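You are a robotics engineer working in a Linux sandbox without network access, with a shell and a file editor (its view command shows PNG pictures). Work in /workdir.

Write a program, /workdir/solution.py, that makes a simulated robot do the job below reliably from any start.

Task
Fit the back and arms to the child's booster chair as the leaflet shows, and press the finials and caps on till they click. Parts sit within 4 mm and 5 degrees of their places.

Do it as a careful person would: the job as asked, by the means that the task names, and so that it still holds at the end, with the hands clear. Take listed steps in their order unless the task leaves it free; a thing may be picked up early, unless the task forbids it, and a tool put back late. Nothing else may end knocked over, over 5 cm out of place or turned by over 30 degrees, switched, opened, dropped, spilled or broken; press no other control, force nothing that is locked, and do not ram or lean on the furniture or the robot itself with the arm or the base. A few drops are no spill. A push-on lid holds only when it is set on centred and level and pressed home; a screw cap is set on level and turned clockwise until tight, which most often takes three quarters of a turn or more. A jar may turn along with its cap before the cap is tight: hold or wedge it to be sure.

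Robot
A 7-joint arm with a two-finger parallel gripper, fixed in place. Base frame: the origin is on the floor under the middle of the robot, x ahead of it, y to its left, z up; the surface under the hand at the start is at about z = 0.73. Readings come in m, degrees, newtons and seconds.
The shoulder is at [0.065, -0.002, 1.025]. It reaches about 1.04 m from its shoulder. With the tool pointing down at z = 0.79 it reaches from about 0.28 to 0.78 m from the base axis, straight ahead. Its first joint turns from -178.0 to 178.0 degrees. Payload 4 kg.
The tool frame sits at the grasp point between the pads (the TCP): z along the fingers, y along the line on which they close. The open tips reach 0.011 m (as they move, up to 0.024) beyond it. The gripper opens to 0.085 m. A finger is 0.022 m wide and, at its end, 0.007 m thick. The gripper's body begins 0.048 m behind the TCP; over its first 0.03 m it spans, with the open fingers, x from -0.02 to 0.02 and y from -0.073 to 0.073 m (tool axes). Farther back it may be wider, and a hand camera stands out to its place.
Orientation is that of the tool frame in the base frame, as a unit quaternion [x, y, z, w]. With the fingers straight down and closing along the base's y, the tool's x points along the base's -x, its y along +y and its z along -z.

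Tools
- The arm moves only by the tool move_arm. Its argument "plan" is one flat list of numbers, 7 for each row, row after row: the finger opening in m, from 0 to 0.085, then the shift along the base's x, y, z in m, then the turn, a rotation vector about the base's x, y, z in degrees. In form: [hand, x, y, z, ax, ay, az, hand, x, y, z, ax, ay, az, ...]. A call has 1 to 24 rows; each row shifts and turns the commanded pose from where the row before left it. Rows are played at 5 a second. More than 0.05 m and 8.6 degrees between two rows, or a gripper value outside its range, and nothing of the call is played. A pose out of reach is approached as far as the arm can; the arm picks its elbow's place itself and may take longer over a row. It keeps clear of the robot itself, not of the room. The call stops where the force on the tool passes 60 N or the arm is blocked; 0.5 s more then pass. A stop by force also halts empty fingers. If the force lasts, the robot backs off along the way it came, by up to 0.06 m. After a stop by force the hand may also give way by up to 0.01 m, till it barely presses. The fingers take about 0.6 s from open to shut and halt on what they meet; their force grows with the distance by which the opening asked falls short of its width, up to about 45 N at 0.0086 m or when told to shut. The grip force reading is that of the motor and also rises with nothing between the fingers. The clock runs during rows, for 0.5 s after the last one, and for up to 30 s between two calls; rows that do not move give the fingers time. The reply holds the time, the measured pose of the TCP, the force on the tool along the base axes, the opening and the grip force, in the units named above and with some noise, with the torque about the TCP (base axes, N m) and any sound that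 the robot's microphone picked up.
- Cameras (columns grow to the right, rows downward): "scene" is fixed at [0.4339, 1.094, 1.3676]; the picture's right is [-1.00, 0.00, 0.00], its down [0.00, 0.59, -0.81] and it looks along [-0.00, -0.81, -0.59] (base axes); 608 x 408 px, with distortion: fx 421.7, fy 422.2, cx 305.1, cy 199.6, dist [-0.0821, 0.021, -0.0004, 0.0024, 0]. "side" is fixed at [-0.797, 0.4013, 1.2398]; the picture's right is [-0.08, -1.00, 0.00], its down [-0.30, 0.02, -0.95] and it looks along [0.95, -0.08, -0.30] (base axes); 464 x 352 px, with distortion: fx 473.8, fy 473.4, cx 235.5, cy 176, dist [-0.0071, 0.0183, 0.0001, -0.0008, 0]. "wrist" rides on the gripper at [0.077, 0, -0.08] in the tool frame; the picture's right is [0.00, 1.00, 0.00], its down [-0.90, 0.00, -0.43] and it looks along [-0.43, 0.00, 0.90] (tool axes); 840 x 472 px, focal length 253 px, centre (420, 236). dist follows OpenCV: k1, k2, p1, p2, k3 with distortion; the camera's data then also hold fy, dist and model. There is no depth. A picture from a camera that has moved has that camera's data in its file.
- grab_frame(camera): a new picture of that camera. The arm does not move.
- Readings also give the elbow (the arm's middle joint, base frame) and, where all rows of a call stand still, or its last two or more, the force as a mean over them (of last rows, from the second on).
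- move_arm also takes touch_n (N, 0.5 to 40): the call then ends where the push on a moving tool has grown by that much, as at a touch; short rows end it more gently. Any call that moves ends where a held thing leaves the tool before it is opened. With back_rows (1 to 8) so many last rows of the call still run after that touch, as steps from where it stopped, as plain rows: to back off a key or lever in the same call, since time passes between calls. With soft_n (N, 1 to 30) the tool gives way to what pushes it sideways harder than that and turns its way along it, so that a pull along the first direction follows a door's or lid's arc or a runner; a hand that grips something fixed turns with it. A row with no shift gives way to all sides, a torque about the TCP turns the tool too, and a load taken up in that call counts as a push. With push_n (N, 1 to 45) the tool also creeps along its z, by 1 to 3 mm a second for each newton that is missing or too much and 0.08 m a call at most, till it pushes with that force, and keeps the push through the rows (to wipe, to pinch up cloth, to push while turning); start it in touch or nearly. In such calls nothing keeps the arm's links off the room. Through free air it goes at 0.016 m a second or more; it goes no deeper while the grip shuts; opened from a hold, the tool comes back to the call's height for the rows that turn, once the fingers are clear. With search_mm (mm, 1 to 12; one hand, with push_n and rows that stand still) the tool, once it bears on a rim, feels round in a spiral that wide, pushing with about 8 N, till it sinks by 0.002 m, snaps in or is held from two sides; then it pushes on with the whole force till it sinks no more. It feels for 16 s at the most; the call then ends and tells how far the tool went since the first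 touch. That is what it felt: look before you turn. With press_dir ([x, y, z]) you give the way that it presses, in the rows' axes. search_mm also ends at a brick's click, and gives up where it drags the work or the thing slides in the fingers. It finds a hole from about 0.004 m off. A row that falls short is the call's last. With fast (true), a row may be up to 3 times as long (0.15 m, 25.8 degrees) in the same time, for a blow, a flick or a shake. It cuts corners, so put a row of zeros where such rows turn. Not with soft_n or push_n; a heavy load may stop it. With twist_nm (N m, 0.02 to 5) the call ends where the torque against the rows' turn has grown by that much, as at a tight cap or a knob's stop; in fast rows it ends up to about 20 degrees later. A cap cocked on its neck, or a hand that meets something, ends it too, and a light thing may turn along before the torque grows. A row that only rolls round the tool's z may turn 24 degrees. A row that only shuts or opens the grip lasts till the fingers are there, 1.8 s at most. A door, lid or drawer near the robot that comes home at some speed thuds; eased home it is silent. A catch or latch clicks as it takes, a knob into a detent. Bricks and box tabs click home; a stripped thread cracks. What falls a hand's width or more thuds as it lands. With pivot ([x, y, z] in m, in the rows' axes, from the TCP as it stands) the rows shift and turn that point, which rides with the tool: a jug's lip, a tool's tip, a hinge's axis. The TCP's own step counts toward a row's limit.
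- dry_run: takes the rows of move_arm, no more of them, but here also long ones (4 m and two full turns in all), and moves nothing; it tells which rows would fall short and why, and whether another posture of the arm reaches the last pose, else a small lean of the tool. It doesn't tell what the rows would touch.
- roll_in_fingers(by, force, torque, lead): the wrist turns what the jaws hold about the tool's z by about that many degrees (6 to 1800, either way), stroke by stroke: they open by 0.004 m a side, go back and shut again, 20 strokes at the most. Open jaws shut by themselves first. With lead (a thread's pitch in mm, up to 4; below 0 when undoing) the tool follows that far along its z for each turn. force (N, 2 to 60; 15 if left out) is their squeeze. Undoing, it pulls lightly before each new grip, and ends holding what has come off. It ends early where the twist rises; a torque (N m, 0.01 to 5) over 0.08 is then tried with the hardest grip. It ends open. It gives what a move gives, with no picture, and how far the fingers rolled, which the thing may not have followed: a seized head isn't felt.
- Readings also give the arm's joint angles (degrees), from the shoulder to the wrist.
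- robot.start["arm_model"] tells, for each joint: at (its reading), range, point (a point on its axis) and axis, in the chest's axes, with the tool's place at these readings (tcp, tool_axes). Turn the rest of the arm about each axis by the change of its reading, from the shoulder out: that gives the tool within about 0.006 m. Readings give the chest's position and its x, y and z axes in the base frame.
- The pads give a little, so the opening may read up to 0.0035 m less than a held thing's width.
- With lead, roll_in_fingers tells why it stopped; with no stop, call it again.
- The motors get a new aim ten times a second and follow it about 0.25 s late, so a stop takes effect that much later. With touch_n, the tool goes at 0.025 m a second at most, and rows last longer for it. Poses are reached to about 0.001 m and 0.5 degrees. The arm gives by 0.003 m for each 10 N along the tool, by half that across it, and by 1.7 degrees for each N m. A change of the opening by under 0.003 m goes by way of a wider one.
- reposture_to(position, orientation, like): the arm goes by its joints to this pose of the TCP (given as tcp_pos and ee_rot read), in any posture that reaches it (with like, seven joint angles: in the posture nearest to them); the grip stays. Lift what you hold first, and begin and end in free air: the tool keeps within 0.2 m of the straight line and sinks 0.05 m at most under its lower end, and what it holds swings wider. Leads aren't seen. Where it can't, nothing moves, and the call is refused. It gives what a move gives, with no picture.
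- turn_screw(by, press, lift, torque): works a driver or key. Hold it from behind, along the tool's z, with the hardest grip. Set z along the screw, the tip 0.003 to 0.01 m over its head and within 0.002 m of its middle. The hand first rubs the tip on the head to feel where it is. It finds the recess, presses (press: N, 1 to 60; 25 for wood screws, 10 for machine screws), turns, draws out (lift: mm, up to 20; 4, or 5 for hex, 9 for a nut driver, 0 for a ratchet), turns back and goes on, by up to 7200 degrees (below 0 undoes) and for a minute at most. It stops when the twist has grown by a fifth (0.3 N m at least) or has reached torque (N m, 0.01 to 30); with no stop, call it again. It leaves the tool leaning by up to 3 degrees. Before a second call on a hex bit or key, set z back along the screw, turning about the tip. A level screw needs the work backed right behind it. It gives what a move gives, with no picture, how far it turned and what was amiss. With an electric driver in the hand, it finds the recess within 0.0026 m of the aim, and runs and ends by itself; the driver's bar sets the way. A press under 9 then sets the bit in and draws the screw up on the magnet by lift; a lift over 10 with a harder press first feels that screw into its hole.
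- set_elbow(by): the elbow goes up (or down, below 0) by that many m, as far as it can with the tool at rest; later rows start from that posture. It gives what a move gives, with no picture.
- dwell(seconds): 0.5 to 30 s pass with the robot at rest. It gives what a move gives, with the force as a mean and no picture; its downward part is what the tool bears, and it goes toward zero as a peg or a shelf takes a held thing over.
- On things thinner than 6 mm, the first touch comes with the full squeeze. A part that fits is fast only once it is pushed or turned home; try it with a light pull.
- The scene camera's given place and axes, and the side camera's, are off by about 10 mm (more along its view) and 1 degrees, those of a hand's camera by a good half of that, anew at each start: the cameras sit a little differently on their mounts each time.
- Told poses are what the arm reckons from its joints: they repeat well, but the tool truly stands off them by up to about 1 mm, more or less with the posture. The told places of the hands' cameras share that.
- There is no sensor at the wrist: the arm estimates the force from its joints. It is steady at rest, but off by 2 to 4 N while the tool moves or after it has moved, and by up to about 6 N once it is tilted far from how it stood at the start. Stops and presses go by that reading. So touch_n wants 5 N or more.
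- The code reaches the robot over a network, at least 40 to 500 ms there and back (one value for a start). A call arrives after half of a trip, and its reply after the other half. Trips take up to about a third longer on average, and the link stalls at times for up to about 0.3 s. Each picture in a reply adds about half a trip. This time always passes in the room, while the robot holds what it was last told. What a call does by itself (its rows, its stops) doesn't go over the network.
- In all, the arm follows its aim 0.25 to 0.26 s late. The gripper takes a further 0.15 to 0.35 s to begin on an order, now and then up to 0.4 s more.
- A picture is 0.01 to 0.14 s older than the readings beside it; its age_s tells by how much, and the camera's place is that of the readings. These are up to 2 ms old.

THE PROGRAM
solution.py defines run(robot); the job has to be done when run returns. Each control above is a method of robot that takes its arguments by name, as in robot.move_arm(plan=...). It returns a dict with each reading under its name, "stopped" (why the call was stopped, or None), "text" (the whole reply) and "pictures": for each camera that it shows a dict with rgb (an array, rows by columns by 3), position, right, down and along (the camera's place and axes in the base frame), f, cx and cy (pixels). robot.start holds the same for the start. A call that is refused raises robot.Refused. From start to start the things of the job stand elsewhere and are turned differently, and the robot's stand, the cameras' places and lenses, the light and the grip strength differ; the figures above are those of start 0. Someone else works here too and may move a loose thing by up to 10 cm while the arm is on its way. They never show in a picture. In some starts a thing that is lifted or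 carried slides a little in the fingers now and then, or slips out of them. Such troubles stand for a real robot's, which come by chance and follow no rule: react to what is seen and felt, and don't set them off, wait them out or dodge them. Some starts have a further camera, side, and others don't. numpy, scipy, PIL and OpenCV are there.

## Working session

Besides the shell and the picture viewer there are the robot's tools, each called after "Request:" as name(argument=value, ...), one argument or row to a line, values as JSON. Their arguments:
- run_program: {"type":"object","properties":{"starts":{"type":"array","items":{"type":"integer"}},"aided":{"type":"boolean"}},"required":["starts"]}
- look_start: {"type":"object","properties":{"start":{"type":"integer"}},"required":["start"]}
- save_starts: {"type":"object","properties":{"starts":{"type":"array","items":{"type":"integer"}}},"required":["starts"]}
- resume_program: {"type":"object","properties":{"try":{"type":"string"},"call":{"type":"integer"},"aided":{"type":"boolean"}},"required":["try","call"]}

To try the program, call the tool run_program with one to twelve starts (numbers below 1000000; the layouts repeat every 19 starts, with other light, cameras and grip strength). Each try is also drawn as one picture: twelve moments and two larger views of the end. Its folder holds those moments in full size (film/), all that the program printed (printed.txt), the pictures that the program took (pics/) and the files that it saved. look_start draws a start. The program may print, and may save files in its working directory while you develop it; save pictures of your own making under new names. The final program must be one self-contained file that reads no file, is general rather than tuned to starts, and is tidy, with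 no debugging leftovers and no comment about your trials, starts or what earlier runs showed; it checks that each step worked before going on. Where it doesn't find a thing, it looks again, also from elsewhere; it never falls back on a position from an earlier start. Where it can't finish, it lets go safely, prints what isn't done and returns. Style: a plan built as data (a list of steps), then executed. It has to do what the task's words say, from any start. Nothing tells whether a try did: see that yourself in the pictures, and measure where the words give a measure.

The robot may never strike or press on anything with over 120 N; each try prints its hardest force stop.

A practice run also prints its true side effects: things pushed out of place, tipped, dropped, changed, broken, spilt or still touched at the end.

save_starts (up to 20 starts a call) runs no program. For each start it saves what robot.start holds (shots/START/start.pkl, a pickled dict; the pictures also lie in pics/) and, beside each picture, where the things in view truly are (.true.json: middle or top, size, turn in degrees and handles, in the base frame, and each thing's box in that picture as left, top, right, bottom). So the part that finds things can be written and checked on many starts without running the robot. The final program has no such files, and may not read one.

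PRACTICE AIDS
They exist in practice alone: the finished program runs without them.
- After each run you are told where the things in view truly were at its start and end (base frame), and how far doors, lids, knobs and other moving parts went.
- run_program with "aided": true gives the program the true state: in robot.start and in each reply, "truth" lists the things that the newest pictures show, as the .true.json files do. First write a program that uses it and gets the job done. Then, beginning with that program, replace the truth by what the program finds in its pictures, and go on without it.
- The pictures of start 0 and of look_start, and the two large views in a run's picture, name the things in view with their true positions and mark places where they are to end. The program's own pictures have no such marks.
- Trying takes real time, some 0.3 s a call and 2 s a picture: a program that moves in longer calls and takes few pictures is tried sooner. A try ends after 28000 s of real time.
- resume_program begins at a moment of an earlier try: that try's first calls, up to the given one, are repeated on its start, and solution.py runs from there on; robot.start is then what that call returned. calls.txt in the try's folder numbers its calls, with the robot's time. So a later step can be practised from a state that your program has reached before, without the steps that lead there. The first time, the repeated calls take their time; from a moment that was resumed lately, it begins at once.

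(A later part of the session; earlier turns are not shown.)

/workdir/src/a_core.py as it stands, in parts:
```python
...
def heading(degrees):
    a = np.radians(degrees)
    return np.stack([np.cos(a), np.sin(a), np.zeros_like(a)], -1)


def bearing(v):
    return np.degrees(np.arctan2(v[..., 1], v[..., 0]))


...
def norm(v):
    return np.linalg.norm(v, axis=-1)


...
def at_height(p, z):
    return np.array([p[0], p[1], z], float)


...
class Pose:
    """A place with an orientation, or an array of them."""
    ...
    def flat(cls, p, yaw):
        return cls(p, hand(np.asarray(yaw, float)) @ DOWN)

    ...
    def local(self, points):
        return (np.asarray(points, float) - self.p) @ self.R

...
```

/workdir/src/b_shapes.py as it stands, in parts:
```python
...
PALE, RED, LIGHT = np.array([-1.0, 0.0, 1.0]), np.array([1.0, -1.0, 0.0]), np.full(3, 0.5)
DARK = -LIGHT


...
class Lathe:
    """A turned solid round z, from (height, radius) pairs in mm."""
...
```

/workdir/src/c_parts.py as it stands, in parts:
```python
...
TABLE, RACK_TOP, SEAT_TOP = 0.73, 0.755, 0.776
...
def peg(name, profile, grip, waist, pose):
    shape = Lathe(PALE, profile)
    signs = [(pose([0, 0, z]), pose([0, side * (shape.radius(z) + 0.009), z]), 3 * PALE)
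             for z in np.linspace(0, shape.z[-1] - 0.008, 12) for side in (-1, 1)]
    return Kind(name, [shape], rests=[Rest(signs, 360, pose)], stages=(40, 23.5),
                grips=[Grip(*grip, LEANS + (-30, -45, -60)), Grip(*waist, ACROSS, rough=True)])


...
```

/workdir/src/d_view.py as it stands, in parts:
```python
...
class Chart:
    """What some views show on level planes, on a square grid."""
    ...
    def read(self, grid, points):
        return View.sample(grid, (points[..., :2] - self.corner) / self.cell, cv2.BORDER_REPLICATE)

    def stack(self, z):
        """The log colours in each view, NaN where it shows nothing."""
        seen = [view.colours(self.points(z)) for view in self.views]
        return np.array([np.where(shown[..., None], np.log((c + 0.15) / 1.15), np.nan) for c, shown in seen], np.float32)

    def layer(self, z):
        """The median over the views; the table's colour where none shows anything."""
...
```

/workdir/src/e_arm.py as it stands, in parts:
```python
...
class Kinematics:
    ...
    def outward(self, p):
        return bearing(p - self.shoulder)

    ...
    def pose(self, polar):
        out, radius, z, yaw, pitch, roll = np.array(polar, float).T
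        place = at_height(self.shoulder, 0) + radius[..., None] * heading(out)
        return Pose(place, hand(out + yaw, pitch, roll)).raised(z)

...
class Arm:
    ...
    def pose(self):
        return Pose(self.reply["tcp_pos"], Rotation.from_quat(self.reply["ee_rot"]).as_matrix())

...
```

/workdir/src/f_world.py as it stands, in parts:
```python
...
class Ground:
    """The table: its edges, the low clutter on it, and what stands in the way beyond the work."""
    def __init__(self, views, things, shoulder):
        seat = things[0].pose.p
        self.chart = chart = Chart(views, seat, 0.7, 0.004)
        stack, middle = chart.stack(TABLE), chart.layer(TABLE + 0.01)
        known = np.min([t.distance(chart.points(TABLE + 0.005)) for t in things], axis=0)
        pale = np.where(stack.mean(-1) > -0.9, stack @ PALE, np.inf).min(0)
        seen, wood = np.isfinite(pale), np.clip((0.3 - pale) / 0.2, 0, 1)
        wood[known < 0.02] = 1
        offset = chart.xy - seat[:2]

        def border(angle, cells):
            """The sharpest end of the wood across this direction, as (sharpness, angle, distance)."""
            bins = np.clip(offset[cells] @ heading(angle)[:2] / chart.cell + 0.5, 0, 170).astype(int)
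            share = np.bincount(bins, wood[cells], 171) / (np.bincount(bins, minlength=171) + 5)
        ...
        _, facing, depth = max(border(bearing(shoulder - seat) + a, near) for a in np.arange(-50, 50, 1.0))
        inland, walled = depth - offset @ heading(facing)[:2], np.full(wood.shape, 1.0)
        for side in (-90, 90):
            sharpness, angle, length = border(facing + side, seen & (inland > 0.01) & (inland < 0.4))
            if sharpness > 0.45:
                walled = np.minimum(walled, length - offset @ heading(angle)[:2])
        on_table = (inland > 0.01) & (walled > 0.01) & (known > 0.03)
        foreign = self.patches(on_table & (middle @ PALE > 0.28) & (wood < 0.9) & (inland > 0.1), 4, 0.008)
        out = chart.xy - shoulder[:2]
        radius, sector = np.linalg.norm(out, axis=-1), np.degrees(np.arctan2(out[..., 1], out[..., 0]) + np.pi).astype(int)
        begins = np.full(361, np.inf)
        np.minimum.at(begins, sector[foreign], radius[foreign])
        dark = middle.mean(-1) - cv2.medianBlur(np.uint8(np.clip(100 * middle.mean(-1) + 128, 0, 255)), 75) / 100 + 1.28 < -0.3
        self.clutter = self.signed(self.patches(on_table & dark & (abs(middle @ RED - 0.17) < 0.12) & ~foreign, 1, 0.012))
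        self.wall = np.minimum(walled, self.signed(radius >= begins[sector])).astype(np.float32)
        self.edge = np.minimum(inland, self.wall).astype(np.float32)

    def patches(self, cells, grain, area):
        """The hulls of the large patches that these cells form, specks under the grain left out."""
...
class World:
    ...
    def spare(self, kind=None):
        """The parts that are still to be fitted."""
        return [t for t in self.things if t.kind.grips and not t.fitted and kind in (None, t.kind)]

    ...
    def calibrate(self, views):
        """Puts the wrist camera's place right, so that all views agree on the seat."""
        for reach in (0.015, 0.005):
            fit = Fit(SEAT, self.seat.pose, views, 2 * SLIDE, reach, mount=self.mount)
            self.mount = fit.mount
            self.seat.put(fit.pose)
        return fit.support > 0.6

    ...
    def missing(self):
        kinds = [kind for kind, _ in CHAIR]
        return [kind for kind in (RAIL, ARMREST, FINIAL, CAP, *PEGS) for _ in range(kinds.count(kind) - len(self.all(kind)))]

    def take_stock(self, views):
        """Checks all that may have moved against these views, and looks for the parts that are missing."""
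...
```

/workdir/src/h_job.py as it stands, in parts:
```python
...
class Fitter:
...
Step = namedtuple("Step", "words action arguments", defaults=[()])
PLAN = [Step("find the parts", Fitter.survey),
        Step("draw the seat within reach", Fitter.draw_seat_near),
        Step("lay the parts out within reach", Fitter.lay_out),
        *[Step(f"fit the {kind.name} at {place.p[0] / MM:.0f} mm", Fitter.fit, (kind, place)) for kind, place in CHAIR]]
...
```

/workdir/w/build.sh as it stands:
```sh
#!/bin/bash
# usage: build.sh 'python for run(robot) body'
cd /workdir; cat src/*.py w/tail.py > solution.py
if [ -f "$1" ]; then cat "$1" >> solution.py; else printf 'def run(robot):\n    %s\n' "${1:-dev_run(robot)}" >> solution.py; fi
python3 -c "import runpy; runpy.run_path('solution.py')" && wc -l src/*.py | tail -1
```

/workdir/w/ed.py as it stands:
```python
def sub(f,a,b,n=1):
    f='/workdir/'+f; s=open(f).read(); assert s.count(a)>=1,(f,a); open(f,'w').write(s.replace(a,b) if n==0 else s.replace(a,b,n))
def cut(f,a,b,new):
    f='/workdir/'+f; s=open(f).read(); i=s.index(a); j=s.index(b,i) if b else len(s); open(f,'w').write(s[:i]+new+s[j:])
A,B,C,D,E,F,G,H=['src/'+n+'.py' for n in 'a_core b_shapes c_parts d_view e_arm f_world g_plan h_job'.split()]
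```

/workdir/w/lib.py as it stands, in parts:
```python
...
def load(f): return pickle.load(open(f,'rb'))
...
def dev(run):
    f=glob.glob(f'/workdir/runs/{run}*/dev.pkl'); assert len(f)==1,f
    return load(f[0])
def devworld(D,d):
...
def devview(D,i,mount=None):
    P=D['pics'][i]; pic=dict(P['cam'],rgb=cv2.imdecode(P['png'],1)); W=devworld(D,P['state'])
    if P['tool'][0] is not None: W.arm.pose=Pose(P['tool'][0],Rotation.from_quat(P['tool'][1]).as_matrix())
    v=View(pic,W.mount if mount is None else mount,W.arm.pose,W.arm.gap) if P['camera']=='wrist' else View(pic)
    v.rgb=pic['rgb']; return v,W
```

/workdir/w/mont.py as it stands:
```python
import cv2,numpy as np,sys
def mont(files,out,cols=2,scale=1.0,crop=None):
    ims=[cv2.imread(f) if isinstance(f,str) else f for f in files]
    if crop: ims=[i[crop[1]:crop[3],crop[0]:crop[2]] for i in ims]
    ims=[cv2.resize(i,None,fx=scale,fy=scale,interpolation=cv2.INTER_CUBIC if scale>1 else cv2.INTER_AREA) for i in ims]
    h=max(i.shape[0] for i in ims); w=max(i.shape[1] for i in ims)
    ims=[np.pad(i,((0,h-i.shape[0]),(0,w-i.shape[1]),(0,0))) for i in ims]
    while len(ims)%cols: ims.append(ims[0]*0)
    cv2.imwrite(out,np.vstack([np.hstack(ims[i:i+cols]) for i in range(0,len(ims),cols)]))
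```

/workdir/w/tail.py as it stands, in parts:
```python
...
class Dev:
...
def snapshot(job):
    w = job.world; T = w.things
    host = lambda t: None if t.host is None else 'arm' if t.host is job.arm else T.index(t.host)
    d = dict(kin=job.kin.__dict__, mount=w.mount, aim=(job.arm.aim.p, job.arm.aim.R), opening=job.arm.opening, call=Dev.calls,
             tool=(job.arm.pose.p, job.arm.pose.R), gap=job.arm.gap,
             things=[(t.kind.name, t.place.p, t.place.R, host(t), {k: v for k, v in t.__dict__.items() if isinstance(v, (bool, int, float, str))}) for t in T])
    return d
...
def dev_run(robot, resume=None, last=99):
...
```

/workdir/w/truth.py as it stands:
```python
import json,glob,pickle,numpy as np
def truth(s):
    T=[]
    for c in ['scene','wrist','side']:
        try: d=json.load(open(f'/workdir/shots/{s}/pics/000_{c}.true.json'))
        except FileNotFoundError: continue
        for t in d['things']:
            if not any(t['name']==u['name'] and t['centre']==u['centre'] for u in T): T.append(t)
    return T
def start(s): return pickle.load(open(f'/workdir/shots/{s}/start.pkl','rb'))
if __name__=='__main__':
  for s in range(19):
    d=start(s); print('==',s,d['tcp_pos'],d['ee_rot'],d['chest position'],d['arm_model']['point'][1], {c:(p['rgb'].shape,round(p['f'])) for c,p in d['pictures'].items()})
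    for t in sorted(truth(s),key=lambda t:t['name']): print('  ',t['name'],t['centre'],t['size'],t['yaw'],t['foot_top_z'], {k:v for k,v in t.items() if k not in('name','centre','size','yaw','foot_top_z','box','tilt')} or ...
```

```bash
cd /workdir && python3 - <<'E'
import sys; sys.path.insert(0,'w')
from ed import *
sub(B,"DARK = -LIGHT\n","DARK, WHITE = -LIGHT, np.array([-0.8, -2.0, 2.8])\n")
sub(C,"shape = Lathe(PALE, profile)","shape = Lathe(WHITE, profile)")
E
cat > w/only_survey.py <<'E'
def run(robot):
    Fitter.search = lambda *a: None
    Fitter.recover = lambda *a: 1 / 0
    PLAN[1:] = [Step('x', Fitter.lay_out)]
    Fitter.lay_out = lambda s: Dev.states.append(dict(name='end', step=1, **snapshot(s)))
    dev_run(robot)
    print([k.name for k in Dev.job.world.missing()])
E
w/build.sh w/only_survey.py
```

```text
 1493 total
```

Request:
run_program(
  starts=[19,20,22,25,26,27,29,31,34,35,36,37],
  aided=true,
)

```text
start 19: the program ran to its end; ended at 40 s after 16 calls; force stops 0; side effects: none; picture: runs/019_start19/film.png
truly, at the start (base frame, m): booster chair seat middle [0.449, 0.43, 0.759], turned -40.0 degrees; chair back post middle [0.659, 0.289, 0.844], turned -44.0 degrees; chair back post middle [0.624, 0.322, 0.844], turned -44.0 degrees; chair arm post middle [0.52, 0.145, 0.795], turned -44.0 degrees; chair arm post middle [0.485, 0.178, 0.795], turned -44.0 degrees; chair spindle middle [0.624, 0.253, 0.826], turned -44.0 degrees; chair spindle middle [0.59, 0.286, 0.826], turned -44.0 degrees; chair spindle middle [0.589, 0.217, 0.826], turned -44.0 degrees; chair spindle middle [0.555, 0.25, 0.826], turned -44.0 degrees; chair spindle middle [0.555, 0.181, 0.826], turned -44.0 degrees; chair armrest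 middle [0.374, 0.622, 0.736], turned -45.0 degrees; chair armrest middle [0.254, 0.598, 0.736], turned -35.0 degrees; red crest rail middle [0.716, 0.211, 0.747], turned -137.0 degrees; red chair finial middle [0.393, 0.157, 0.741], turned 110.0 degrees; red chair finial middle [0.114, 0.45, 0.741], turned 40.0 degrees; dark armrest cap middle [0.254, 0.502, 0.738], turned 113.0 degrees
truly, at the end (base frame, m): booster chair seat middle [0.449, 0.43, 0.759], turned -40.0 degrees; chair back post middle [0.659, 0.289, 0.844], turned -44.0 degrees; chair back post middle [0.624, 0.322, 0.844], turned -44.0 degrees; chair arm post middle [0.52, 0.145, 0.795], turned -44.0 degrees; chair arm post middle [0.485, 0.178, 0.795], turned -44.0 degrees; chair spindle middle [0.624, 0.253, 0.826], turned -44.0 degrees; chair spindle middle [0.59, 0.286, 0.826], turned -44.0 degrees; chair spindle middle [0.589, 0.217, 0.826], turned -44.0 degrees; chair spindle middle [0.555, 0.25, 0.826], turned -44.0 degrees; chair spindle middle [0.555, 0.181, 0.826], turned -44.0 degrees; chair armrest middle [0.374, 0.622, 0.736], turned -45.0 degrees; chair armrest middle [0.254, 0.598, 0.736], turned -35.0 degrees; red crest rail middle [0.716, 0.211, 0.747], turned -137.0 degrees; red chair finial middle [0.393, 0.157, 0.741], turned 110.0 degrees; red chair finial middle [0.114, 0.45, 0.741], turned 40.0 degrees; dark armrest cap middle [0.254, 0.502, 0.738], turned 113.0 degrees
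failed at step 1 39.2 AttributeError("type object 'Fitter' has no attribute 'g'")
['armrest', 'cap', 'cap']

start 20: the program ran to its end; ended at 32 s after 15 calls; force stops 0; side effects: none; picture: runs/019_start20/film.png
truly, at the start (base frame, m): booster chair seat middle [0.391, 0.461, 0.759], turned -136.0 degrees; chair back post middle [0.549, 0.321, 0.844], turned -37.0 degrees; chair back post middle [0.51, 0.35, 0.844], turned -37.0 degrees; chair arm post middle [0.429, 0.161, 0.795], turned -37.0 degrees; chair arm post middle [0.39, 0.19, 0.795], turned -37.0 degrees; chair spindle middle [0.519, 0.281, 0.826], turned -37.0 degrees; chair spindle middle [0.48, 0.31, 0.826], turned -37.0 degrees; chair spindle middle [0.489, 0.241, 0.826], turned -37.0 degrees; chair spindle middle [0.45, 0.27, 0.826], turned -37.0 degrees; chair spindle middle [0.459, 0.201, 0.826], turned -37.0 degrees; chair armrest middle [0.305, 0.717, 0.736], turned -48.0 degrees; chair armrest middle [0.142, 0.62, 0.736], turned 33.0 degrees; red crest rail middle [0.586, 0.223, 0.747], turned 46.0 degrees; red chair finial middle [0.265, 0.283, 0.741], turned -27.0 degrees; red chair finial middle [0.196, 0.418, 0.741], turned 69.0 degrees; dark armrest cap middle [0.25, 0.331, 0.738], turned -41.0 degrees
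truly, at the end (base frame, m): booster chair seat middle [0.391, 0.461, 0.759], turned -136.0 degrees; chair back post middle [0.549, 0.321, 0.844], turned -37.0 degrees; chair back post middle [0.51, 0.35, 0.844], turned -37.0 degrees; chair arm post middle [0.429, 0.161, 0.795], turned -37.0 degrees; chair arm post middle [0.39, 0.19, 0.795], turned -37.0 degrees; chair spindle middle [0.519, 0.281, 0.826], turned -37.0 degrees; chair spindle middle [0.48, 0.31, 0.826], turned -37.0 degrees; chair spindle middle [0.489, 0.241, 0.826], turned -37.0 degrees; chair spindle middle [0.45, 0.27, 0.826], turned -37.0 degrees; chair spindle middle [0.459, 0.201, 0.826], turned -37.0 degrees; chair armrest middle [0.305, 0.717, 0.736], turned -48.0 degrees; chair armrest middle [0.142, 0.62, 0.736], turned 33.0 degrees; red crest rail middle [0.586, 0.223, 0.747], turned 46.0 degrees; red chair finial middle [0.265, 0.283, 0.741], turned -27.0 degrees; red chair finial middle [0.196, 0.418, 0.741], turned 69.0 degrees; dark armrest cap middle [0.25, 0.331, 0.738], turned -41.0 degrees
failed at step 1 32.2 AttributeError("type object 'Fitter' has no attribute 'g'")
[]

start 22: the program ran to its end; ended at 29 s after 15 calls; force stops 0; side effects: none; picture: runs/019_start22/film.png
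truly, at the start (base frame, m): booster chair seat middle [0.488, 0.411, 0.759], turned -46.0 degrees; chair back post middle [0.673, 0.278, 0.844], turned -48.0 degrees; chair back post middle [0.641, 0.314, 0.844], turned -48.0 degrees; chair arm post middle [0.525, 0.144, 0.795], turned -48.0 degrees; chair arm post middle [0.492, 0.18, 0.795], turned -48.0 degrees; chair spindle middle [0.636, 0.245, 0.826], turned -48.0 degrees; chair spindle middle [0.604, 0.28, 0.826], turned -48.0 degrees; chair spindle middle [0.599, 0.211, 0.826], turned -48.0 degrees; chair spindle middle [0.567, 0.247, 0.826], turned -48.0 degrees; chair spindle middle [0.562, 0.178, 0.826], turned -48.0 degrees; chair armrest middle [0.246, 0.519, 0.736], turned 58.0 degrees; chair armrest middle [0.407, 0.65, 0.736], turned -25.0 degrees; red crest rail middle [0.736, 0.227, 0.747], turned 57.0 degrees; red chair finial middle [0.328, 0.321, 0.741], turned 69.0 degrees; red chair finial middle [0.414, 0.25, 0.741], turned -32.0 degrees; dark armrest cap middle [0.236, 0.374, 0.738], turned 167.0 degrees
truly, at the end (base frame, m): booster chair seat middle [0.488, 0.411, 0.759], turned -46.0 degrees; chair back post middle [0.673, 0.278, 0.844], turned -48.0 degrees; chair back post middle [0.641, 0.314, 0.844], turned -48.0 degrees; chair arm post middle [0.525, 0.144, 0.795], turned -48.0 degrees; chair arm post middle [0.492, 0.18, 0.795], turned -48.0 degrees; chair spindle middle [0.636, 0.245, 0.826], turned -48.0 degrees; chair spindle middle [0.604, 0.28, 0.826], turned -48.0 degrees; chair spindle middle [0.599, 0.211, 0.826], turned -48.0 degrees; chair spindle middle [0.567, 0.247, 0.826], turned -48.0 degrees; chair spindle middle [0.562, 0.178, 0.826], turned -48.0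 degrees; chair armrest middle [0.246, 0.519, 0.736], turned 58.0 degrees; chair armrest middle [0.407, 0.65, 0.736], turned -25.0 degrees; red crest rail middle [0.736, 0.227, 0.747], turned 57.0 degrees; red chair finial middle [0.328, 0.321, 0.741], turned 69.0 degrees; red chair finial middle [0.414, 0.25, 0.741], turned -32.0 degrees; dark armrest cap middle [0.236, 0.374, 0.738], turned 167.0 degrees
failed at step 1 29.3 AttributeError("type object 'Fitter' has no attribute 'g'")
['cap']

start 25: the program ran to its end; ended at 33 s after 15 calls; force stops 0; side effects: none; picture: runs/019_start25/film.png
truly, at the start (base frame, m): booster chair seat middle [0.472, 0.514, 0.759], turned -137.0 degrees; chair back post middle [0.635, 0.344, 0.844], turned -53.0 degrees; chair back post middle [0.606, 0.382, 0.844], turned -53.0 degrees; chair arm post middle [0.476, 0.223, 0.795], turned -53.0 degrees; chair arm post middle [0.447, 0.261, 0.795], turned -53.0 degrees; chair spindle middle [0.596, 0.314, 0.826], turned -53.0 degrees; chair spindle middle [0.566, 0.352, 0.826], turned -53.0 degrees; chair spindle middle [0.556, 0.284, 0.826], turned -53.0 degrees; chair spindle middle [0.527, 0.322, 0.826], turned -53.0 degrees; chair spindle middle [0.516, 0.253, 0.826], turned -53.0 degrees; chair armrest middle [0.447, 0.769, 0.736], turned -42.0 degrees; chair armrest middle [0.325, 0.73, 0.736], turned -41.0 degrees; red crest rail middle [0.661, 0.239, 0.747], turned -135.0 degrees; red chair finial middle [0.337, 0.358, 0.741], turned -47.0 degrees; red chair finial middle [0.161, 0.53, 0.741], turned 78.0 degrees; dark armrest cap middle [0.213, 0.483, 0.738], turned 17.0 degrees
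truly, at the end (base frame, m): booster chair seat middle [0.472, 0.514, 0.759], turned -137.0 degrees; chair back post middle [0.635, 0.344, 0.844], turned -53.0 degrees; chair back post middle [0.606, 0.382, 0.844], turned -53.0 degrees; chair arm post middle [0.476, 0.223, 0.795], turned -53.0 degrees; chair arm post middle [0.447, 0.261, 0.795], turned -53.0 degrees; chair spindle middle [0.596, 0.314, 0.826], turned -53.0 degrees; chair spindle middle [0.566, 0.352, 0.826], turned -53.0 degrees; chair spindle middle [0.556, 0.284, 0.826], turned -53.0 degrees; chair spindle middle [0.527, 0.322, 0.826], turned -53.0 degrees; chair spindle middle [0.516, 0.253, 0.826], turned -53.0 degrees; chair armrest middle [0.447, 0.769, 0.736], turned -42.0 degrees; chair armrest middle [0.325, 0.73, 0.736], turned -41.0 degrees; red crest rail middle [0.661, 0.239, 0.747], turned -135.0 degrees; red chair finial middle [0.337, 0.358, 0.741], turned -47.0 degrees; red chair finial middle [0.161, 0.53, 0.741], turned 78.0 degrees; dark armrest cap middle [0.213, 0.483, 0.738], turned 17.0 degrees
failed at step 1 32.2 AttributeError("type object 'Fitter' has no attribute 'g'")
[]

start 26: the program ran to its end; ended at 30 s after 15 calls; force stops 0; side effects: none; picture: runs/019_start26/film.png
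truly, at the start (base frame, m): booster chair seat middle [0.711, 0.098, 0.759], turned -91.0 degrees; chair back post middle [0.785, -0.119, 0.844], turned -74.0 degrees; chair back post middle [0.771, -0.073, 0.844], turned -74.0 degrees; chair arm post middle [0.593, -0.175, 0.795], turned -74.0 degrees; chair arm post middle [0.579, -0.129, 0.795], turned -74.0 degrees; chair spindle middle [0.737, -0.133, 0.826], turned -74.0 degrees; chair spindle middle [0.723, -0.087, 0.826], turned -74.0 degrees; chair spindle middle [0.689, -0.147, 0.826], turned -74.0 degrees; chair spindle middle [0.675, -0.101, 0.826], turned -74.0 degrees; chair spindle middle [0.641, -0.161, 0.826], turned -74.0 degrees; chair armrest middle [0.777, 0.274, 0.736], turned -82.0 degrees; chair armrest middle [0.698, 0.355, 0.736], turned -83.0 degrees; red crest rail middle [0.649, -0.241, 0.747], turned -6.0 degrees; red chair finial middle [0.546, 0.075, 0.741], turned -172.0 degrees; red chair finial middle [0.513, 0.266, 0.741], turned -114.0 degrees; dark armrest cap middle [0.495, -0.042, 0.738], turned 122.0 degrees
truly, at the end (base frame, m): booster chair seat middle [0.711, 0.098, 0.759], turned -91.0 degrees; chair back post middle [0.785, -0.119, 0.844], turned -74.0 degrees; chair back post middle [0.771, -0.073, 0.844], turned -74.0 degrees; chair arm post middle [0.593, -0.175, 0.795], turned -74.0 degrees; chair arm post middle [0.579, -0.129, 0.795], turned -74.0 degrees; chair spindle middle [0.737, -0.133, 0.826], turned -74.0 degrees; chair spindle middle [0.723, -0.087, 0.826], turned -74.0 degrees; chair spindle middle [0.689, -0.147, 0.826], turned -74.0 degrees; chair spindle middle [0.675, -0.101, 0.826], turned -74.0 degrees; chair spindle middle [0.641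, -0.161, 0.826], turned -74.0 degrees; chair armrest middle [0.777, 0.274, 0.736], turned -82.0 degrees; chair armrest middle [0.698, 0.355, 0.736], turned -83.0 degrees; red crest rail middle [0.649, -0.241, 0.747], turned -6.0 degrees; red chair finial middle [0.546, 0.075, 0.741], turned -172.0 degrees; red chair finial middle [0.513, 0.266, 0.741], turned -114.0 degrees; dark armrest cap middle [0.495, -0.042, 0.738], turned 122.0 degrees
failed at step 1 29.7 AttributeError("type object 'Fitter' has no attribute 'g'")
[]

start 27: the program ran to its end; ended at 36 s after 16 calls; force stops 0; side effects: none; picture: runs/019_start27/film.png
truly, at the start (base frame, m): booster chair seat middle [0.374, 0.442, 0.759], turned -45.0 degrees; chair back post middle [0.623, 0.361, 0.844], turned -44.0 degrees; chair back post middle [0.589, 0.395, 0.844], turned -44.0 degrees; chair arm post middle [0.483, 0.218, 0.795], turned -44.0 degrees; chair arm post middle [0.449, 0.252, 0.795], turned -44.0 degrees; chair spindle middle [0.588, 0.326, 0.826], turned -44.0 degrees; chair spindle middle [0.554, 0.359, 0.826], turned -44.0 degrees; chair spindle middle [0.553, 0.29, 0.826], turned -44.0 degrees; chair spindle middle [0.519, 0.323, 0.826], turned -44.0 degrees; chair spindle middle [0.518, 0.254, 0.826], turned -44.0 degrees; chair armrest middle [0.537, 0.533, 0.736], turned -147.0 degrees; chair armrest middle [0.343, 0.746, 0.736], turned -47.0 degrees; red crest rail middle [0.611, 0.24, 0.747], turned 33.0 degrees; red chair finial middle [0.13, 0.545, 0.741], turned 91.0 degrees; red chair finial middle [0.177, 0.37, 0.741], turned 151.0 degrees; dark armrest cap middle [0.212, 0.537, 0.738], turned 18.0 degrees
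truly, at the end (base frame, m): booster chair seat middle [0.374, 0.442, 0.759], turned -45.0 degrees; chair back post middle [0.623, 0.361, 0.844], turned -44.0 degrees; chair back post middle [0.589, 0.395, 0.844], turned -44.0 degrees; chair arm post middle [0.483, 0.218, 0.795], turned -44.0 degrees; chair arm post middle [0.449, 0.252, 0.795], turned -44.0 degrees; chair spindle middle [0.588, 0.326, 0.826], turned -44.0 degrees; chair spindle middle [0.554, 0.359, 0.826], turned -44.0 degrees; chair spindle middle [0.553, 0.29, 0.826], turned -44.0 degrees; chair spindle middle [0.519, 0.323, 0.826], turned -44.0 degrees; chair spindle middle [0.518, 0.254, 0.826], turned -44.0 degrees; chair armrest middle [0.537, 0.533, 0.736], turned -147.0 degrees; chair armrest middle [0.343, 0.746, 0.736], turned -47.0 degrees; red crest rail middle [0.611, 0.24, 0.747], turned 33.0 degrees; red chair finial middle [0.13, 0.545, 0.741], turned 91.0 degrees; red chair finial middle [0.177, 0.37, 0.741], turned 151.0 degrees; dark armrest cap middle [0.212, 0.537, 0.738], turned 18.0 degrees
failed at step 1 35.7 AttributeError("type object 'Fitter' has no attribute 'g'")
['cap']

start 29: the program ran to its end; ended at 30 s after 15 calls; force stops 0; side effects: none; picture: runs/019_start29/film.png
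truly, at the start (base frame, m): booster chair seat middle [0.404, 0.454, 0.759], turned -43.0 degrees; chair back post middle [0.601, 0.31, 0.844], turned -47.0 degrees; chair back post middle [0.568, 0.345, 0.844], turned -47.0 degrees; chair arm post middle [0.455, 0.173, 0.795], turned -47.0 degrees; chair arm post middle [0.422, 0.208, 0.795], turned -47.0 degrees; chair spindle middle [0.564, 0.276, 0.826], turned -47.0 degrees; chair spindle middle [0.531, 0.311, 0.826], turned -47.0 degrees; chair spindle middle [0.528, 0.241, 0.826], turned -47.0 degrees; chair spindle middle [0.495, 0.276, 0.826], turned -47.0 degrees; chair spindle middle [0.492, 0.207, 0.826], turned -47.0 degrees; chair armrest middle [0.325, 0.621, 0.736], turned -43.0 degrees; chair armrest middle [0.124, 0.577, 0.736], turned 111.0 degrees; red crest rail middle [0.596, 0.193, 0.747], turned -134.0 degrees; red chair finial middle [0.191, 0.388, 0.741], turned -158.0 degrees; red chair finial middle [0.437, 0.658, 0.741], turned -84.0 degrees; dark armrest cap middle [0.195, 0.496, 0.738], turned 85.0 degrees
truly, at the end (base frame, m): booster chair seat middle [0.404, 0.454, 0.759], turned -43.0 degrees; chair back post middle [0.601, 0.31, 0.844], turned -47.0 degrees; chair back post middle [0.568, 0.345, 0.844], turned -47.0 degrees; chair arm post middle [0.455, 0.173, 0.795], turned -47.0 degrees; chair arm post middle [0.422, 0.208, 0.795], turned -47.0 degrees; chair spindle middle [0.564, 0.276, 0.826], turned -47.0 degrees; chair spindle middle [0.531, 0.311, 0.826], turned -47.0 degrees; chair spindle middle [0.528, 0.241, 0.826], turned -47.0 degrees; chair spindle middle [0.495, 0.276, 0.826], turned -47.0 degrees; chair spindle middle [0.492, 0.207, 0.826], turned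 -47.0 degrees; chair armrest middle [0.325, 0.621, 0.736], turned -43.0 degrees; chair armrest middle [0.124, 0.577, 0.736], turned 111.0 degrees; red crest rail middle [0.596, 0.193, 0.747], turned -134.0 degrees; red chair finial middle [0.191, 0.388, 0.741], turned -158.0 degrees; red chair finial middle [0.437, 0.658, 0.741], turned -84.0 degrees; dark armrest cap middle [0.195, 0.496, 0.738], turned 85.0 degrees
failed at step 1 29.6 AttributeError("type object 'Fitter' has no attribute 'g'")
['armrest']

start 31: the program ran to its end; ended at 33 s after 15 calls; force stops 0; side effects: none; picture: runs/019_start31/film.png
truly, at the start (base frame, m): booster chair seat middle [0.431, 0.424, 0.759], turned -121.0 degrees; chair back post middle [0.662, 0.314, 0.844], turned -44.0 degrees; chair back post middle [0.627, 0.347, 0.844], turned -44.0 degrees; chair arm post middle [0.523, 0.17, 0.795], turned -44.0 degrees; chair arm post middle [0.488, 0.203, 0.795], turned -44.0 degrees; chair spindle middle [0.627, 0.278, 0.826], turned -44.0 degrees; chair spindle middle [0.593, 0.311, 0.826], turned -44.0 degrees; chair spindle middle [0.592, 0.242, 0.826], turned -44.0 degrees; chair spindle middle [0.558, 0.275, 0.826], turned -44.0 degrees; chair spindle middle [0.558, 0.206, 0.826], turned -44.0 degrees; chair armrest middle [0.656, 0.509, 0.736], turned -122.0 degrees; chair armrest middle [0.384, 0.662, 0.736], turned 151.0 degrees; red crest rail middle [0.689, 0.253, 0.747], turned -141.0 degrees; red chair finial middle [0.189, 0.517, 0.741], turned -54.0 degrees; red chair finial middle [0.203, 0.443, 0.741], turned -40.0 degrees; dark armrest cap middle [0.358, 0.237, 0.738], turned 51.0 degrees
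truly, at the end (base frame, m): booster chair seat middle [0.431, 0.424, 0.759], turned -121.0 degrees; chair back post middle [0.662, 0.314, 0.844], turned -44.0 degrees; chair back post middle [0.627, 0.347, 0.844], turned -44.0 degrees; chair arm post middle [0.523, 0.17, 0.795], turned -44.0 degrees; chair arm post middle [0.488, 0.203, 0.795], turned -44.0 degrees; chair spindle middle [0.627, 0.278, 0.826], turned -44.0 degrees; chair spindle middle [0.593, 0.311, 0.826], turned -44.0 degrees; chair spindle middle [0.592, 0.242, 0.826], turned -44.0 degrees; chair spindle middle [0.558, 0.275, 0.826], turned -44.0 degrees; chair spindle middle [0.558, 0.206, 0.826], turned -44.0 degrees; chair armrest middle [0.656, 0.509, 0.736], turned -122.0 degrees; chair armrest middle [0.384, 0.662, 0.736], turned 151.0 degrees; red crest rail middle [0.689, 0.253, 0.747], turned -141.0 degrees; red chair finial middle [0.189, 0.517, 0.741], turned -54.0 degrees; red chair finial middle [0.203, 0.443, 0.741], turned -40.0 degrees; dark armrest cap middle [0.358, 0.237, 0.738], turned 51.0 degrees
failed at step 1 32.6 AttributeError("type object 'Fitter' has no attribute 'g'")
[]

start 34: the program ran to its end; ended at 35 s after 16 calls; force stops 0; side effects: none; picture: runs/019_start34/film.png
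truly, at the start (base frame, m): booster chair seat middle [0.462, 0.543, 0.759], turned -139.0 degrees; chair back post middle [0.642, 0.373, 0.844], turned -47.0 degrees; chair back post middle [0.61, 0.408, 0.844], turned -47.0 degrees; chair arm post middle [0.495, 0.237, 0.795], turned -47.0 degrees; chair arm post middle [0.463, 0.273, 0.795], turned -47.0 degrees; chair spindle middle [0.606, 0.339, 0.826], turned -47.0 degrees; chair spindle middle [0.573, 0.374, 0.826], turned -47.0 degrees; chair spindle middle [0.569, 0.305, 0.826], turned -47.0 degrees; chair spindle middle [0.536, 0.34, 0.826], turned -47.0 degrees; chair spindle middle [0.532, 0.271, 0.826], turned -47.0 degrees; chair armrest middle [0.406, 0.773, 0.736], turned -45.0 degrees; chair armrest middle [0.237, 0.639, 0.736], turned 133.0 degrees; red crest rail middle [0.644, 0.238, 0.747], turned 47.0 degrees; red chair finial middle [0.275, 0.589, 0.741], turned -86.0 degrees; red chair finial middle [0.357, 0.396, 0.741], turned 96.0 degrees; dark armrest cap middle [0.375, 0.268, 0.738], turned -69.0 degrees
truly, at the end (base frame, m): booster chair seat middle [0.462, 0.543, 0.759], turned -139.0 degrees; chair back post middle [0.642, 0.373, 0.844], turned -47.0 degrees; chair back post middle [0.61, 0.408, 0.844], turned -47.0 degrees; chair arm post middle [0.495, 0.237, 0.795], turned -47.0 degrees; chair arm post middle [0.463, 0.273, 0.795], turned -47.0 degrees; chair spindle middle [0.606, 0.339, 0.826], turned -47.0 degrees; chair spindle middle [0.573, 0.374, 0.826], turned -47.0 degrees; chair spindle middle [0.569, 0.305, 0.826], turned -47.0 degrees; chair spindle middle [0.536, 0.34, 0.826], turned -47.0 degrees; chair spindle middle [0.532, 0.271, 0.826], turned -47.0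 degrees; chair armrest middle [0.406, 0.773, 0.736], turned -45.0 degrees; chair armrest middle [0.237, 0.639, 0.736], turned 133.0 degrees; red crest rail middle [0.644, 0.238, 0.747], turned 47.0 degrees; red chair finial middle [0.275, 0.589, 0.741], turned -86.0 degrees; red chair finial middle [0.357, 0.396, 0.741], turned 96.0 degrees; dark armrest cap middle [0.375, 0.268, 0.738], turned -69.0 degrees
failed at step 1 35.0 AttributeError("type object 'Fitter' has no attribute 'g'")
['cap']

start 35: the program ran to its end; ended at 35 s after 15 calls; force stops 0; side effects: none; picture: runs/019_start35/film.png
truly, at the start (base frame, m): booster chair seat middle [0.506, 0.364, 0.759], turned -47.0 degrees; chair back post middle [0.725, 0.26, 0.844], turned -43.0 degrees; chair back post middle [0.69, 0.292, 0.844], turned -43.0 degrees; chair arm post middle [0.589, 0.113, 0.795], turned -43.0 degrees; chair arm post middle [0.553, 0.146, 0.795], turned -43.0 degrees; chair spindle middle [0.691, 0.223, 0.826], turned -43.0 degrees; chair spindle middle [0.656, 0.256, 0.826], turned -43.0 degrees; chair spindle middle [0.657, 0.186, 0.826], turned -43.0 degrees; chair spindle middle [0.621, 0.219, 0.826], turned -43.0 degrees; chair spindle middle [0.623, 0.15, 0.826], turned -43.0 degrees; chair armrest middle [0.528, 0.698, 0.736], turned -46.0 degrees; chair armrest middle [0.641, 0.537, 0.736], turned -148.0 degrees; red crest rail middle [0.711, 0.119, 0.747], turned -138.0 degrees; red chair finial middle [0.301, 0.508, 0.741], turned -84.0 degrees; red chair finial middle [0.363, 0.289, 0.741], turned -1.0 degrees; dark armrest cap middle [0.468, 0.153, 0.738], turned -90.0 degrees
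truly, at the end (base frame, m): booster chair seat middle [0.506, 0.364, 0.759], turned -47.0 degrees; chair back post middle [0.725, 0.26, 0.844], turned -43.0 degrees; chair back post middle [0.69, 0.292, 0.844], turned -43.0 degrees; chair arm post middle [0.589, 0.113, 0.795], turned -43.0 degrees; chair arm post middle [0.553, 0.146, 0.795], turned -43.0 degrees; chair spindle middle [0.691, 0.223, 0.826], turned -43.0 degrees; chair spindle middle [0.656, 0.256, 0.826], turned -43.0 degrees; chair spindle middle [0.657, 0.186, 0.826], turned -43.0 degrees; chair spindle middle [0.621, 0.219, 0.826], turned -43.0 degrees; chair spindle middle [0.623, 0.15, 0.826], turned -43.0 degrees; chair armrest middle [0.528, 0.698, 0.736], turned -46.0 degrees; chair armrest middle [0.641, 0.537, 0.736], turned -148.0 degrees; red crest rail middle [0.711, 0.119, 0.747], turned -138.0 degrees; red chair finial middle [0.301, 0.508, 0.741], turned -84.0 degrees; red chair finial middle [0.363, 0.289, 0.741], turned -1.0 degrees; dark armrest cap middle [0.468, 0.153, 0.738], turned -90.0 degrees
failed at step 1 34.5 AttributeError("type object 'Fitter' has no attribute 'g'")
[]

start 36: the program ran to its end; ended at 32 s after 15 calls; force stops 0; side effects: none; picture: runs/019_start36/film.png
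truly, at the start (base frame, m): booster chair seat middle [0.687, 0.089, 0.759], turned -171.0 degrees; chair back post middle [0.716, -0.145, 0.844], turned -89.0 degrees; chair back post middle [0.715, -0.097, 0.844], turned -89.0 degrees; chair arm post middle [0.516, -0.149, 0.795], turned -89.0 degrees; chair arm post middle [0.515, -0.101, 0.795], turned -89.0 degrees; chair spindle middle [0.666, -0.146, 0.826], turned -89.0 degrees; chair spindle middle [0.665, -0.098, 0.826], turned -89.0 degrees; chair spindle middle [0.616, -0.147, 0.826], turned -89.0 degrees; chair spindle middle [0.615, -0.099, 0.826], turned -89.0 degrees; chair spindle middle [0.566, -0.148, 0.826], turned -89.0 degrees; chair armrest middle [0.62, 0.267, 0.736], turned -96.0 degrees; chair armrest middle [0.717, 0.348, 0.736], turned 80.0 degrees; red crest rail middle [0.582, -0.227, 0.747], turned 2.0 degrees; red chair finial middle [0.557, 0.388, 0.741], turned -176.0 degrees; red chair finial middle [0.469, 0.067, 0.741], turned 132.0 degrees; dark armrest cap middle [0.392, 0.105, 0.738], turned -171.0 degrees
truly, at the end (base frame, m): booster chair seat middle [0.687, 0.089, 0.759], turned -171.0 degrees; chair back post middle [0.716, -0.145, 0.844], turned -89.0 degrees; chair back post middle [0.715, -0.097, 0.844], turned -89.0 degrees; chair arm post middle [0.516, -0.149, 0.795], turned -89.0 degrees; chair arm post middle [0.515, -0.101, 0.795], turned -89.0 degrees; chair spindle middle [0.666, -0.146, 0.826], turned -89.0 degrees; chair spindle middle [0.665, -0.098, 0.826], turned -89.0 degrees; chair spindle middle [0.616, -0.147, 0.826], turned -89.0 degrees; chair spindle middle [0.615, -0.099, 0.826], turned -89.0 degrees; chair spindle middle [0.566, -0.148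, 0.826], turned -89.0 degrees; chair armrest middle [0.62, 0.267, 0.736], turned -96.0 degrees; chair armrest middle [0.717, 0.348, 0.736], turned 80.0 degrees; red crest rail middle [0.582, -0.227, 0.747], turned 2.0 degrees; red chair finial middle [0.557, 0.388, 0.741], turned -176.0 degrees; red chair finial middle [0.469, 0.067, 0.741], turned 132.0 degrees; dark armrest cap middle [0.392, 0.105, 0.738], turned -171.0 degrees
failed at step 1 31.8 AttributeError("type object 'Fitter' has no attribute 'g'")
[]

start 37: the program ran to its end; ended at 31 s after 15 calls; force stops 0; side effects: none; picture: runs/019_start37/film.png
truly, at the start (base frame, m): booster chair seat middle [0.376, 0.498, 0.759], turned -44.0 degrees; chair back post middle [0.587, 0.385, 0.844], turned -49.0 degrees; chair back post middle [0.555, 0.421, 0.844], turned -49.0 degrees; chair arm post middle [0.437, 0.252, 0.795], turned -49.0 degrees; chair arm post middle [0.405, 0.288, 0.795], turned -49.0 degrees; chair spindle middle [0.55, 0.352, 0.826], turned -49.0 degrees; chair spindle middle [0.518, 0.388, 0.826], turned -49.0 degrees; chair spindle middle [0.512, 0.318, 0.826], turned -49.0 degrees; chair spindle middle [0.48, 0.354, 0.826], turned -49.0 degrees; chair spindle middle [0.475, 0.285, 0.826], turned -49.0 degrees; chair armrest middle [0.373, 0.739, 0.736], turned -144.0 degrees; chair armrest middle [0.195, 0.638, 0.736], turned 145.0 degrees; red crest rail middle [0.603, 0.278, 0.747], turned 43.0 degrees; red chair finial middle [0.19, 0.426, 0.741], turned -147.0 degrees; red chair finial middle [0.337, 0.279, 0.741], turned 161.0 degrees; dark armrest cap middle [0.394, 0.222, 0.738], turned 43.0 degrees
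truly, at the end (base frame, m): booster chair seat middle [0.376, 0.498, 0.759], turned -44.0 degrees; chair back post middle [0.587, 0.385, 0.844], turned -49.0 degrees; chair back post middle [0.555, 0.421, 0.844], turned -49.0 degrees; chair arm post middle [0.437, 0.252, 0.795], turned -49.0 degrees; chair arm post middle [0.405, 0.288, 0.795], turned -49.0 degrees; chair spindle middle [0.55, 0.352, 0.826], turned -49.0 degrees; chair spindle middle [0.518, 0.388, 0.826], turned -49.0 degrees; chair spindle middle [0.512, 0.318, 0.826], turned -49.0 degrees; chair spindle middle [0.48, 0.354, 0.826], turned -49.0 degrees; chair spindle middle [0.475, 0.285, 0.826], turned -49.0 degrees; chair armrest middle [0.373, 0.739, 0.736], turned -144.0 degrees; chair armrest middle [0.195, 0.638, 0.736], turned 145.0 degrees; red crest rail middle [0.603, 0.278, 0.747], turned 43.0 degrees; red chair finial middle [0.19, 0.426, 0.741], turned -147.0 degrees; red chair finial middle [0.337, 0.279, 0.741], turned 161.0 degrees; dark armrest cap middle [0.394, 0.222, 0.738], turned 43.0 degrees
failed at step 1 30.6 AttributeError("type object 'Fitter' has no attribute 'g'")
[]
```

```bash
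cd /workdir/w && cat > surveys.py <<'E'
from lib import *
def surveys(only=None,pats=('01[5-9]','0[2-9]?')):
    seen=set()
    for f in sorted([f for p in pats for f in glob.glob(f'/workdir/runs/{p}_start*/dev.pkl')],reverse=True):
        s=int(f.split('start')[1].split('/')[0].split('_')[0])
        if s in seen or (only and s not in only): continue
        D=load(f)
        if not D['states'] or D['states'][0]['name']!='survey' or len(D['pics'])<6: continue
        seen.add(s); d=D['pics'][5]['state']; W=devworld(D,d)
        vs=[devview(D,i,d['mount'])[0] for i in range(6)]
        W.calibrate(vs); W.truth=truth(s%19)
        yield s,vs,W
def topview(vs,W,G=None,S=330,img=None):
    out=W.kin.outward(W.seat.pose.p); F=Pose.flat(at_height(W.seat.pose.p,0),out)
    g=np.stack(np.meshgrid(np.linspace(.6,-.6,S*6//5),np.linspace(.45,-.4,S*85//100)),-1)[...,::-1]
    P=F(np.dstack([g,np.full(g.shape[:2],TABLE)])); ch=G.chart if G and G.chart.views else Chart(vs,W.seat.pose.p,0.7,0.004)
    if img is None: a=np.uint8(np.clip((np.exp(ch.read(ch.layer(TABLE+0.01),P))*1.15-0.15)*[170,130,90],0,255))[...,::-1].copy()
    else: a=cv2.cvtColor(np.uint8(np.clip(ch.read(np.float32(img),P),0,255)),cv2.COLOR_GRAY2BGR)
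    if G:
        for m,c in ((G.edge,(0,255,0)),(G.wall,(0,0,255)),(G.clutter,(255,0,0))): a[abs(ch.read(m,P))<0.002]=c
    px=lambda p:(lambda q:(int((.6-q[1])/1.2*a.shape[1]),int((.45-q[0])/.85*a.shape[0])))(F.local(p))
    return a,px
def sheet(ims,n=5):
    ims=ims+[ims[0]*0]*(-len(ims)%n); cv2.imwrite('/workdir/w/o.png',np.vstack([np.hstack(ims[i:i+n]) for i in range(0,len(ims),n)]))
E
cat > t.py <<'E'
from surveys import *
ims=[]
for s,vs,W in surveys():
    G=Ground(vs,W.things,W.kin.shoulder)
    st=G.chart.stack(TABLE); pale=np.where(st.mean(-1)>-0.9,st@PALE,np.inf).min(0)
    a,px=topview(vs,W,G,img=np.where(np.isfinite(pale),100+300*pale,0)); cv2.putText(a,str(s),(4,16),0,.6,(0,255,255),2); ims.append(a)
sheet(ims)
E
python3 t.py
```

```text
(no output)
```

View /workdir/w/o.png

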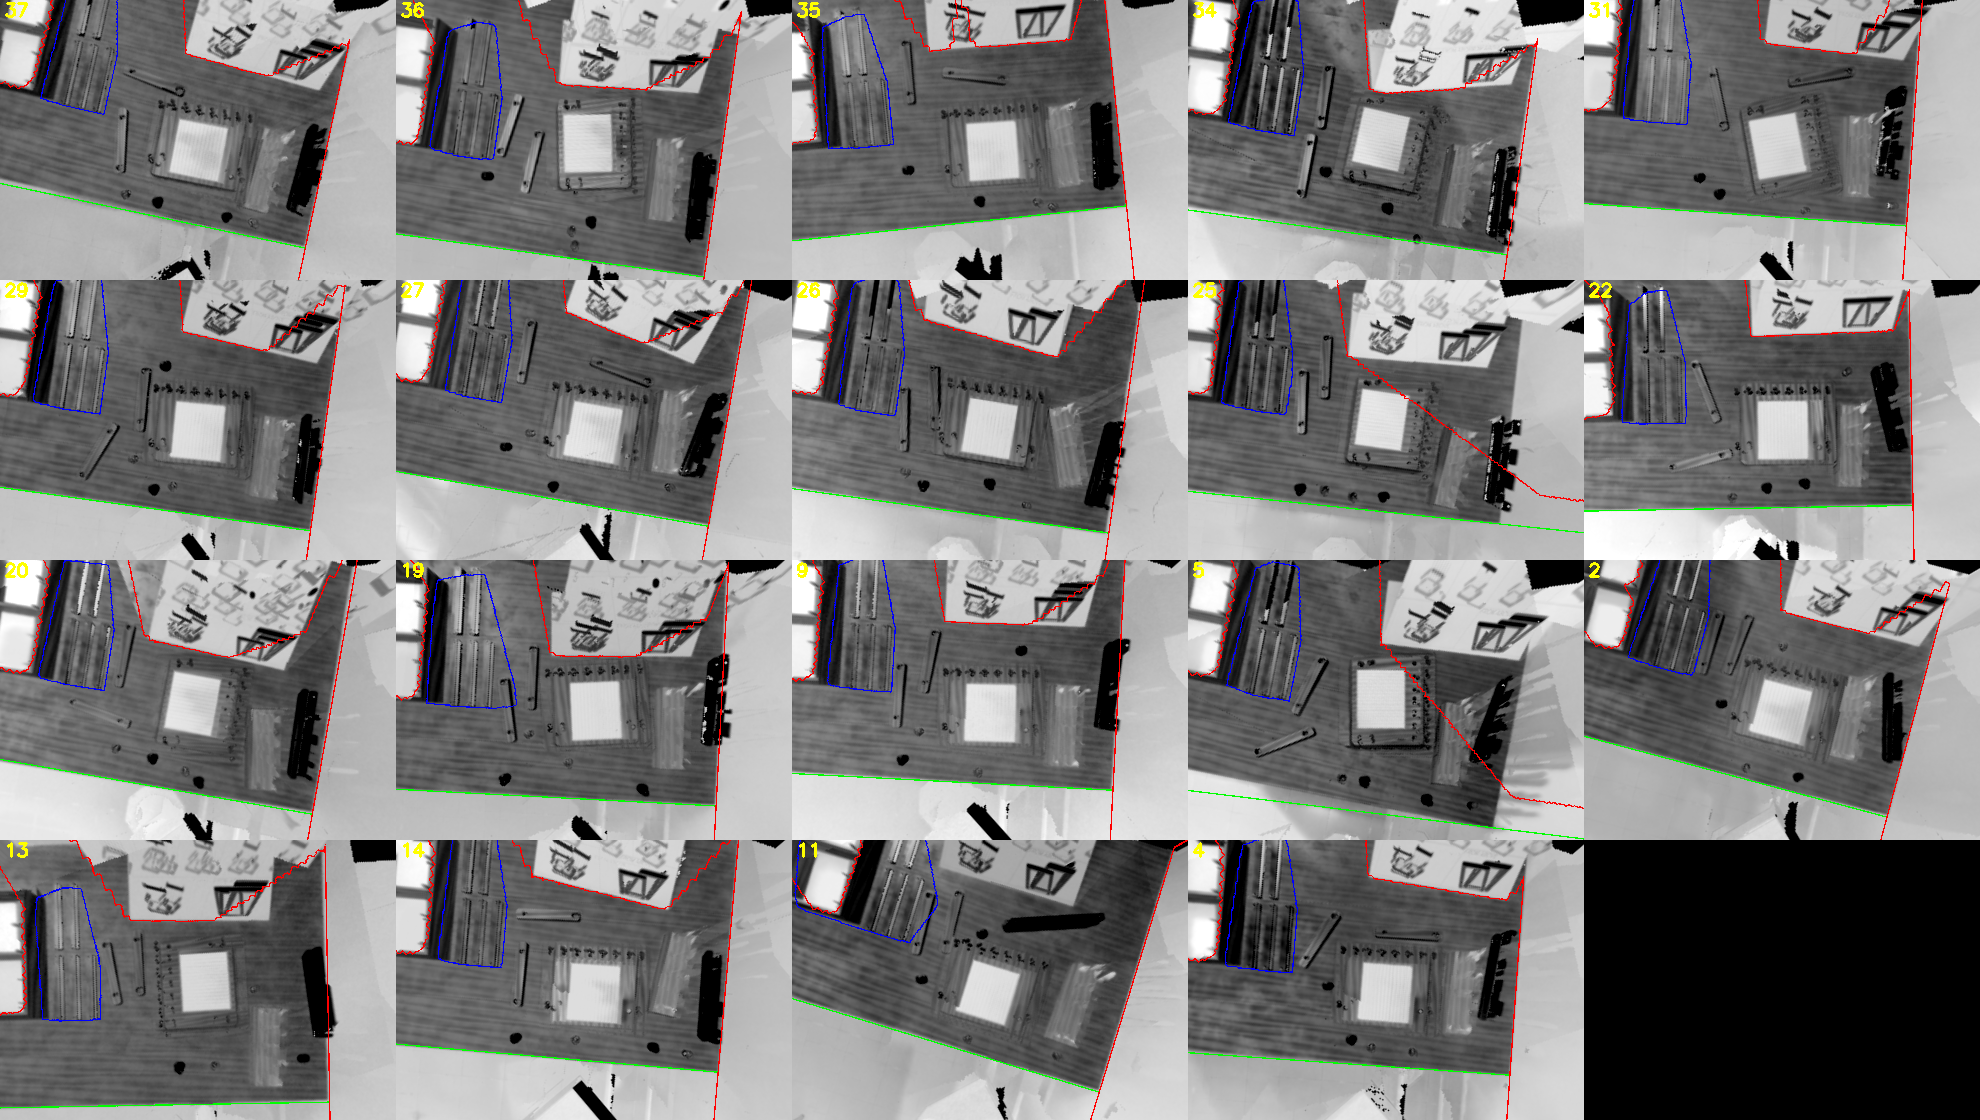

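```bash
cd /workdir/w && python3 - <<'E'
from ed import *
cut(F,"        pale = np.where(stack.mean(-1)","        out = chart.xy - shoulder","""        pale, offset = np.where(stack.mean(-1) > -0.9, stack @ PALE, np.inf).min(0), chart.xy - seat[:2]
        seen = np.isfinite(pale)
        pale = np.clip(pale - np.median(pale[seen & (norm(offset) < 0.25)]), 0, 0.3) * (known > 0.02)

        def border(angle, cells):
            \"\"\"The sharpest end of the wood across this direction, as (sharpness, angle, distance).\"\"\"
            bins = np.clip(offset[cells] @ heading(angle)[:2] / chart.cell + 0.5, 0, 170).astype(int)
            profile = np.bincount(bins, pale[cells], 171) / (np.bincount(bins, minlength=171) + 5)
            step = np.correlate(profile, np.array([-1, -1, -1, -3, -3, -3, 3, 3, 3, 1, 1, 1]) / 12)[20:]
            return step.max(), angle, (step.argmax() + 25.5) * chart.cell

        near = seen & (norm(offset) < 0.5)
        _, facing, depth = max(border(bearing(shoulder - seat) + a, near) for a in np.arange(-50, 50, 1.0))
        inland, walled = depth - offset @ heading(facing)[:2], np.full(pale.shape, 1.0)
        strip = seen & (inland > 0.01) & (inland < 0.4)
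        for side in (-90, 90):
            _, angle, length = border(facing + side, strip)
            within = length - offset @ heading(angle)[:2]
            if (pale[strip & (within < -0.01)] > 0.1).mean() > 0.85:
                walled = np.minimum(walled, within)
        on_table = (inland > 0.01) & (walled > 0.01) & (known > 0.03)
        foreign = self.patches(on_table & seen & (pale > 0.17) & (inland > 0.1), 1, 0.008)
""")
E
cat > t.py <<'E'
from surveys import *
ims=[]
for s,vs,W in surveys():
    W.things=[t for t in W.things if t.host or not t.kind.grips]
    W.ground=Ground(vs[:5],W.things,W.kin.shoulder); W.take_stock(vs)
    G=Ground(vs,W.things,W.kin.shoulder)
    a,px=topview(vs,W,G); cv2.putText(a,str(s)+str([k.name for k in W.missing()]),(4,16),0,.6,(0,255,255),2); ims.append(a)
    for t in W.spare():
        if not t.host: cv2.circle(a,px(t.pose.p),7,(255,255,0),1)
sheet(ims)
E
python3 t.py
```

```text
(no output)
```

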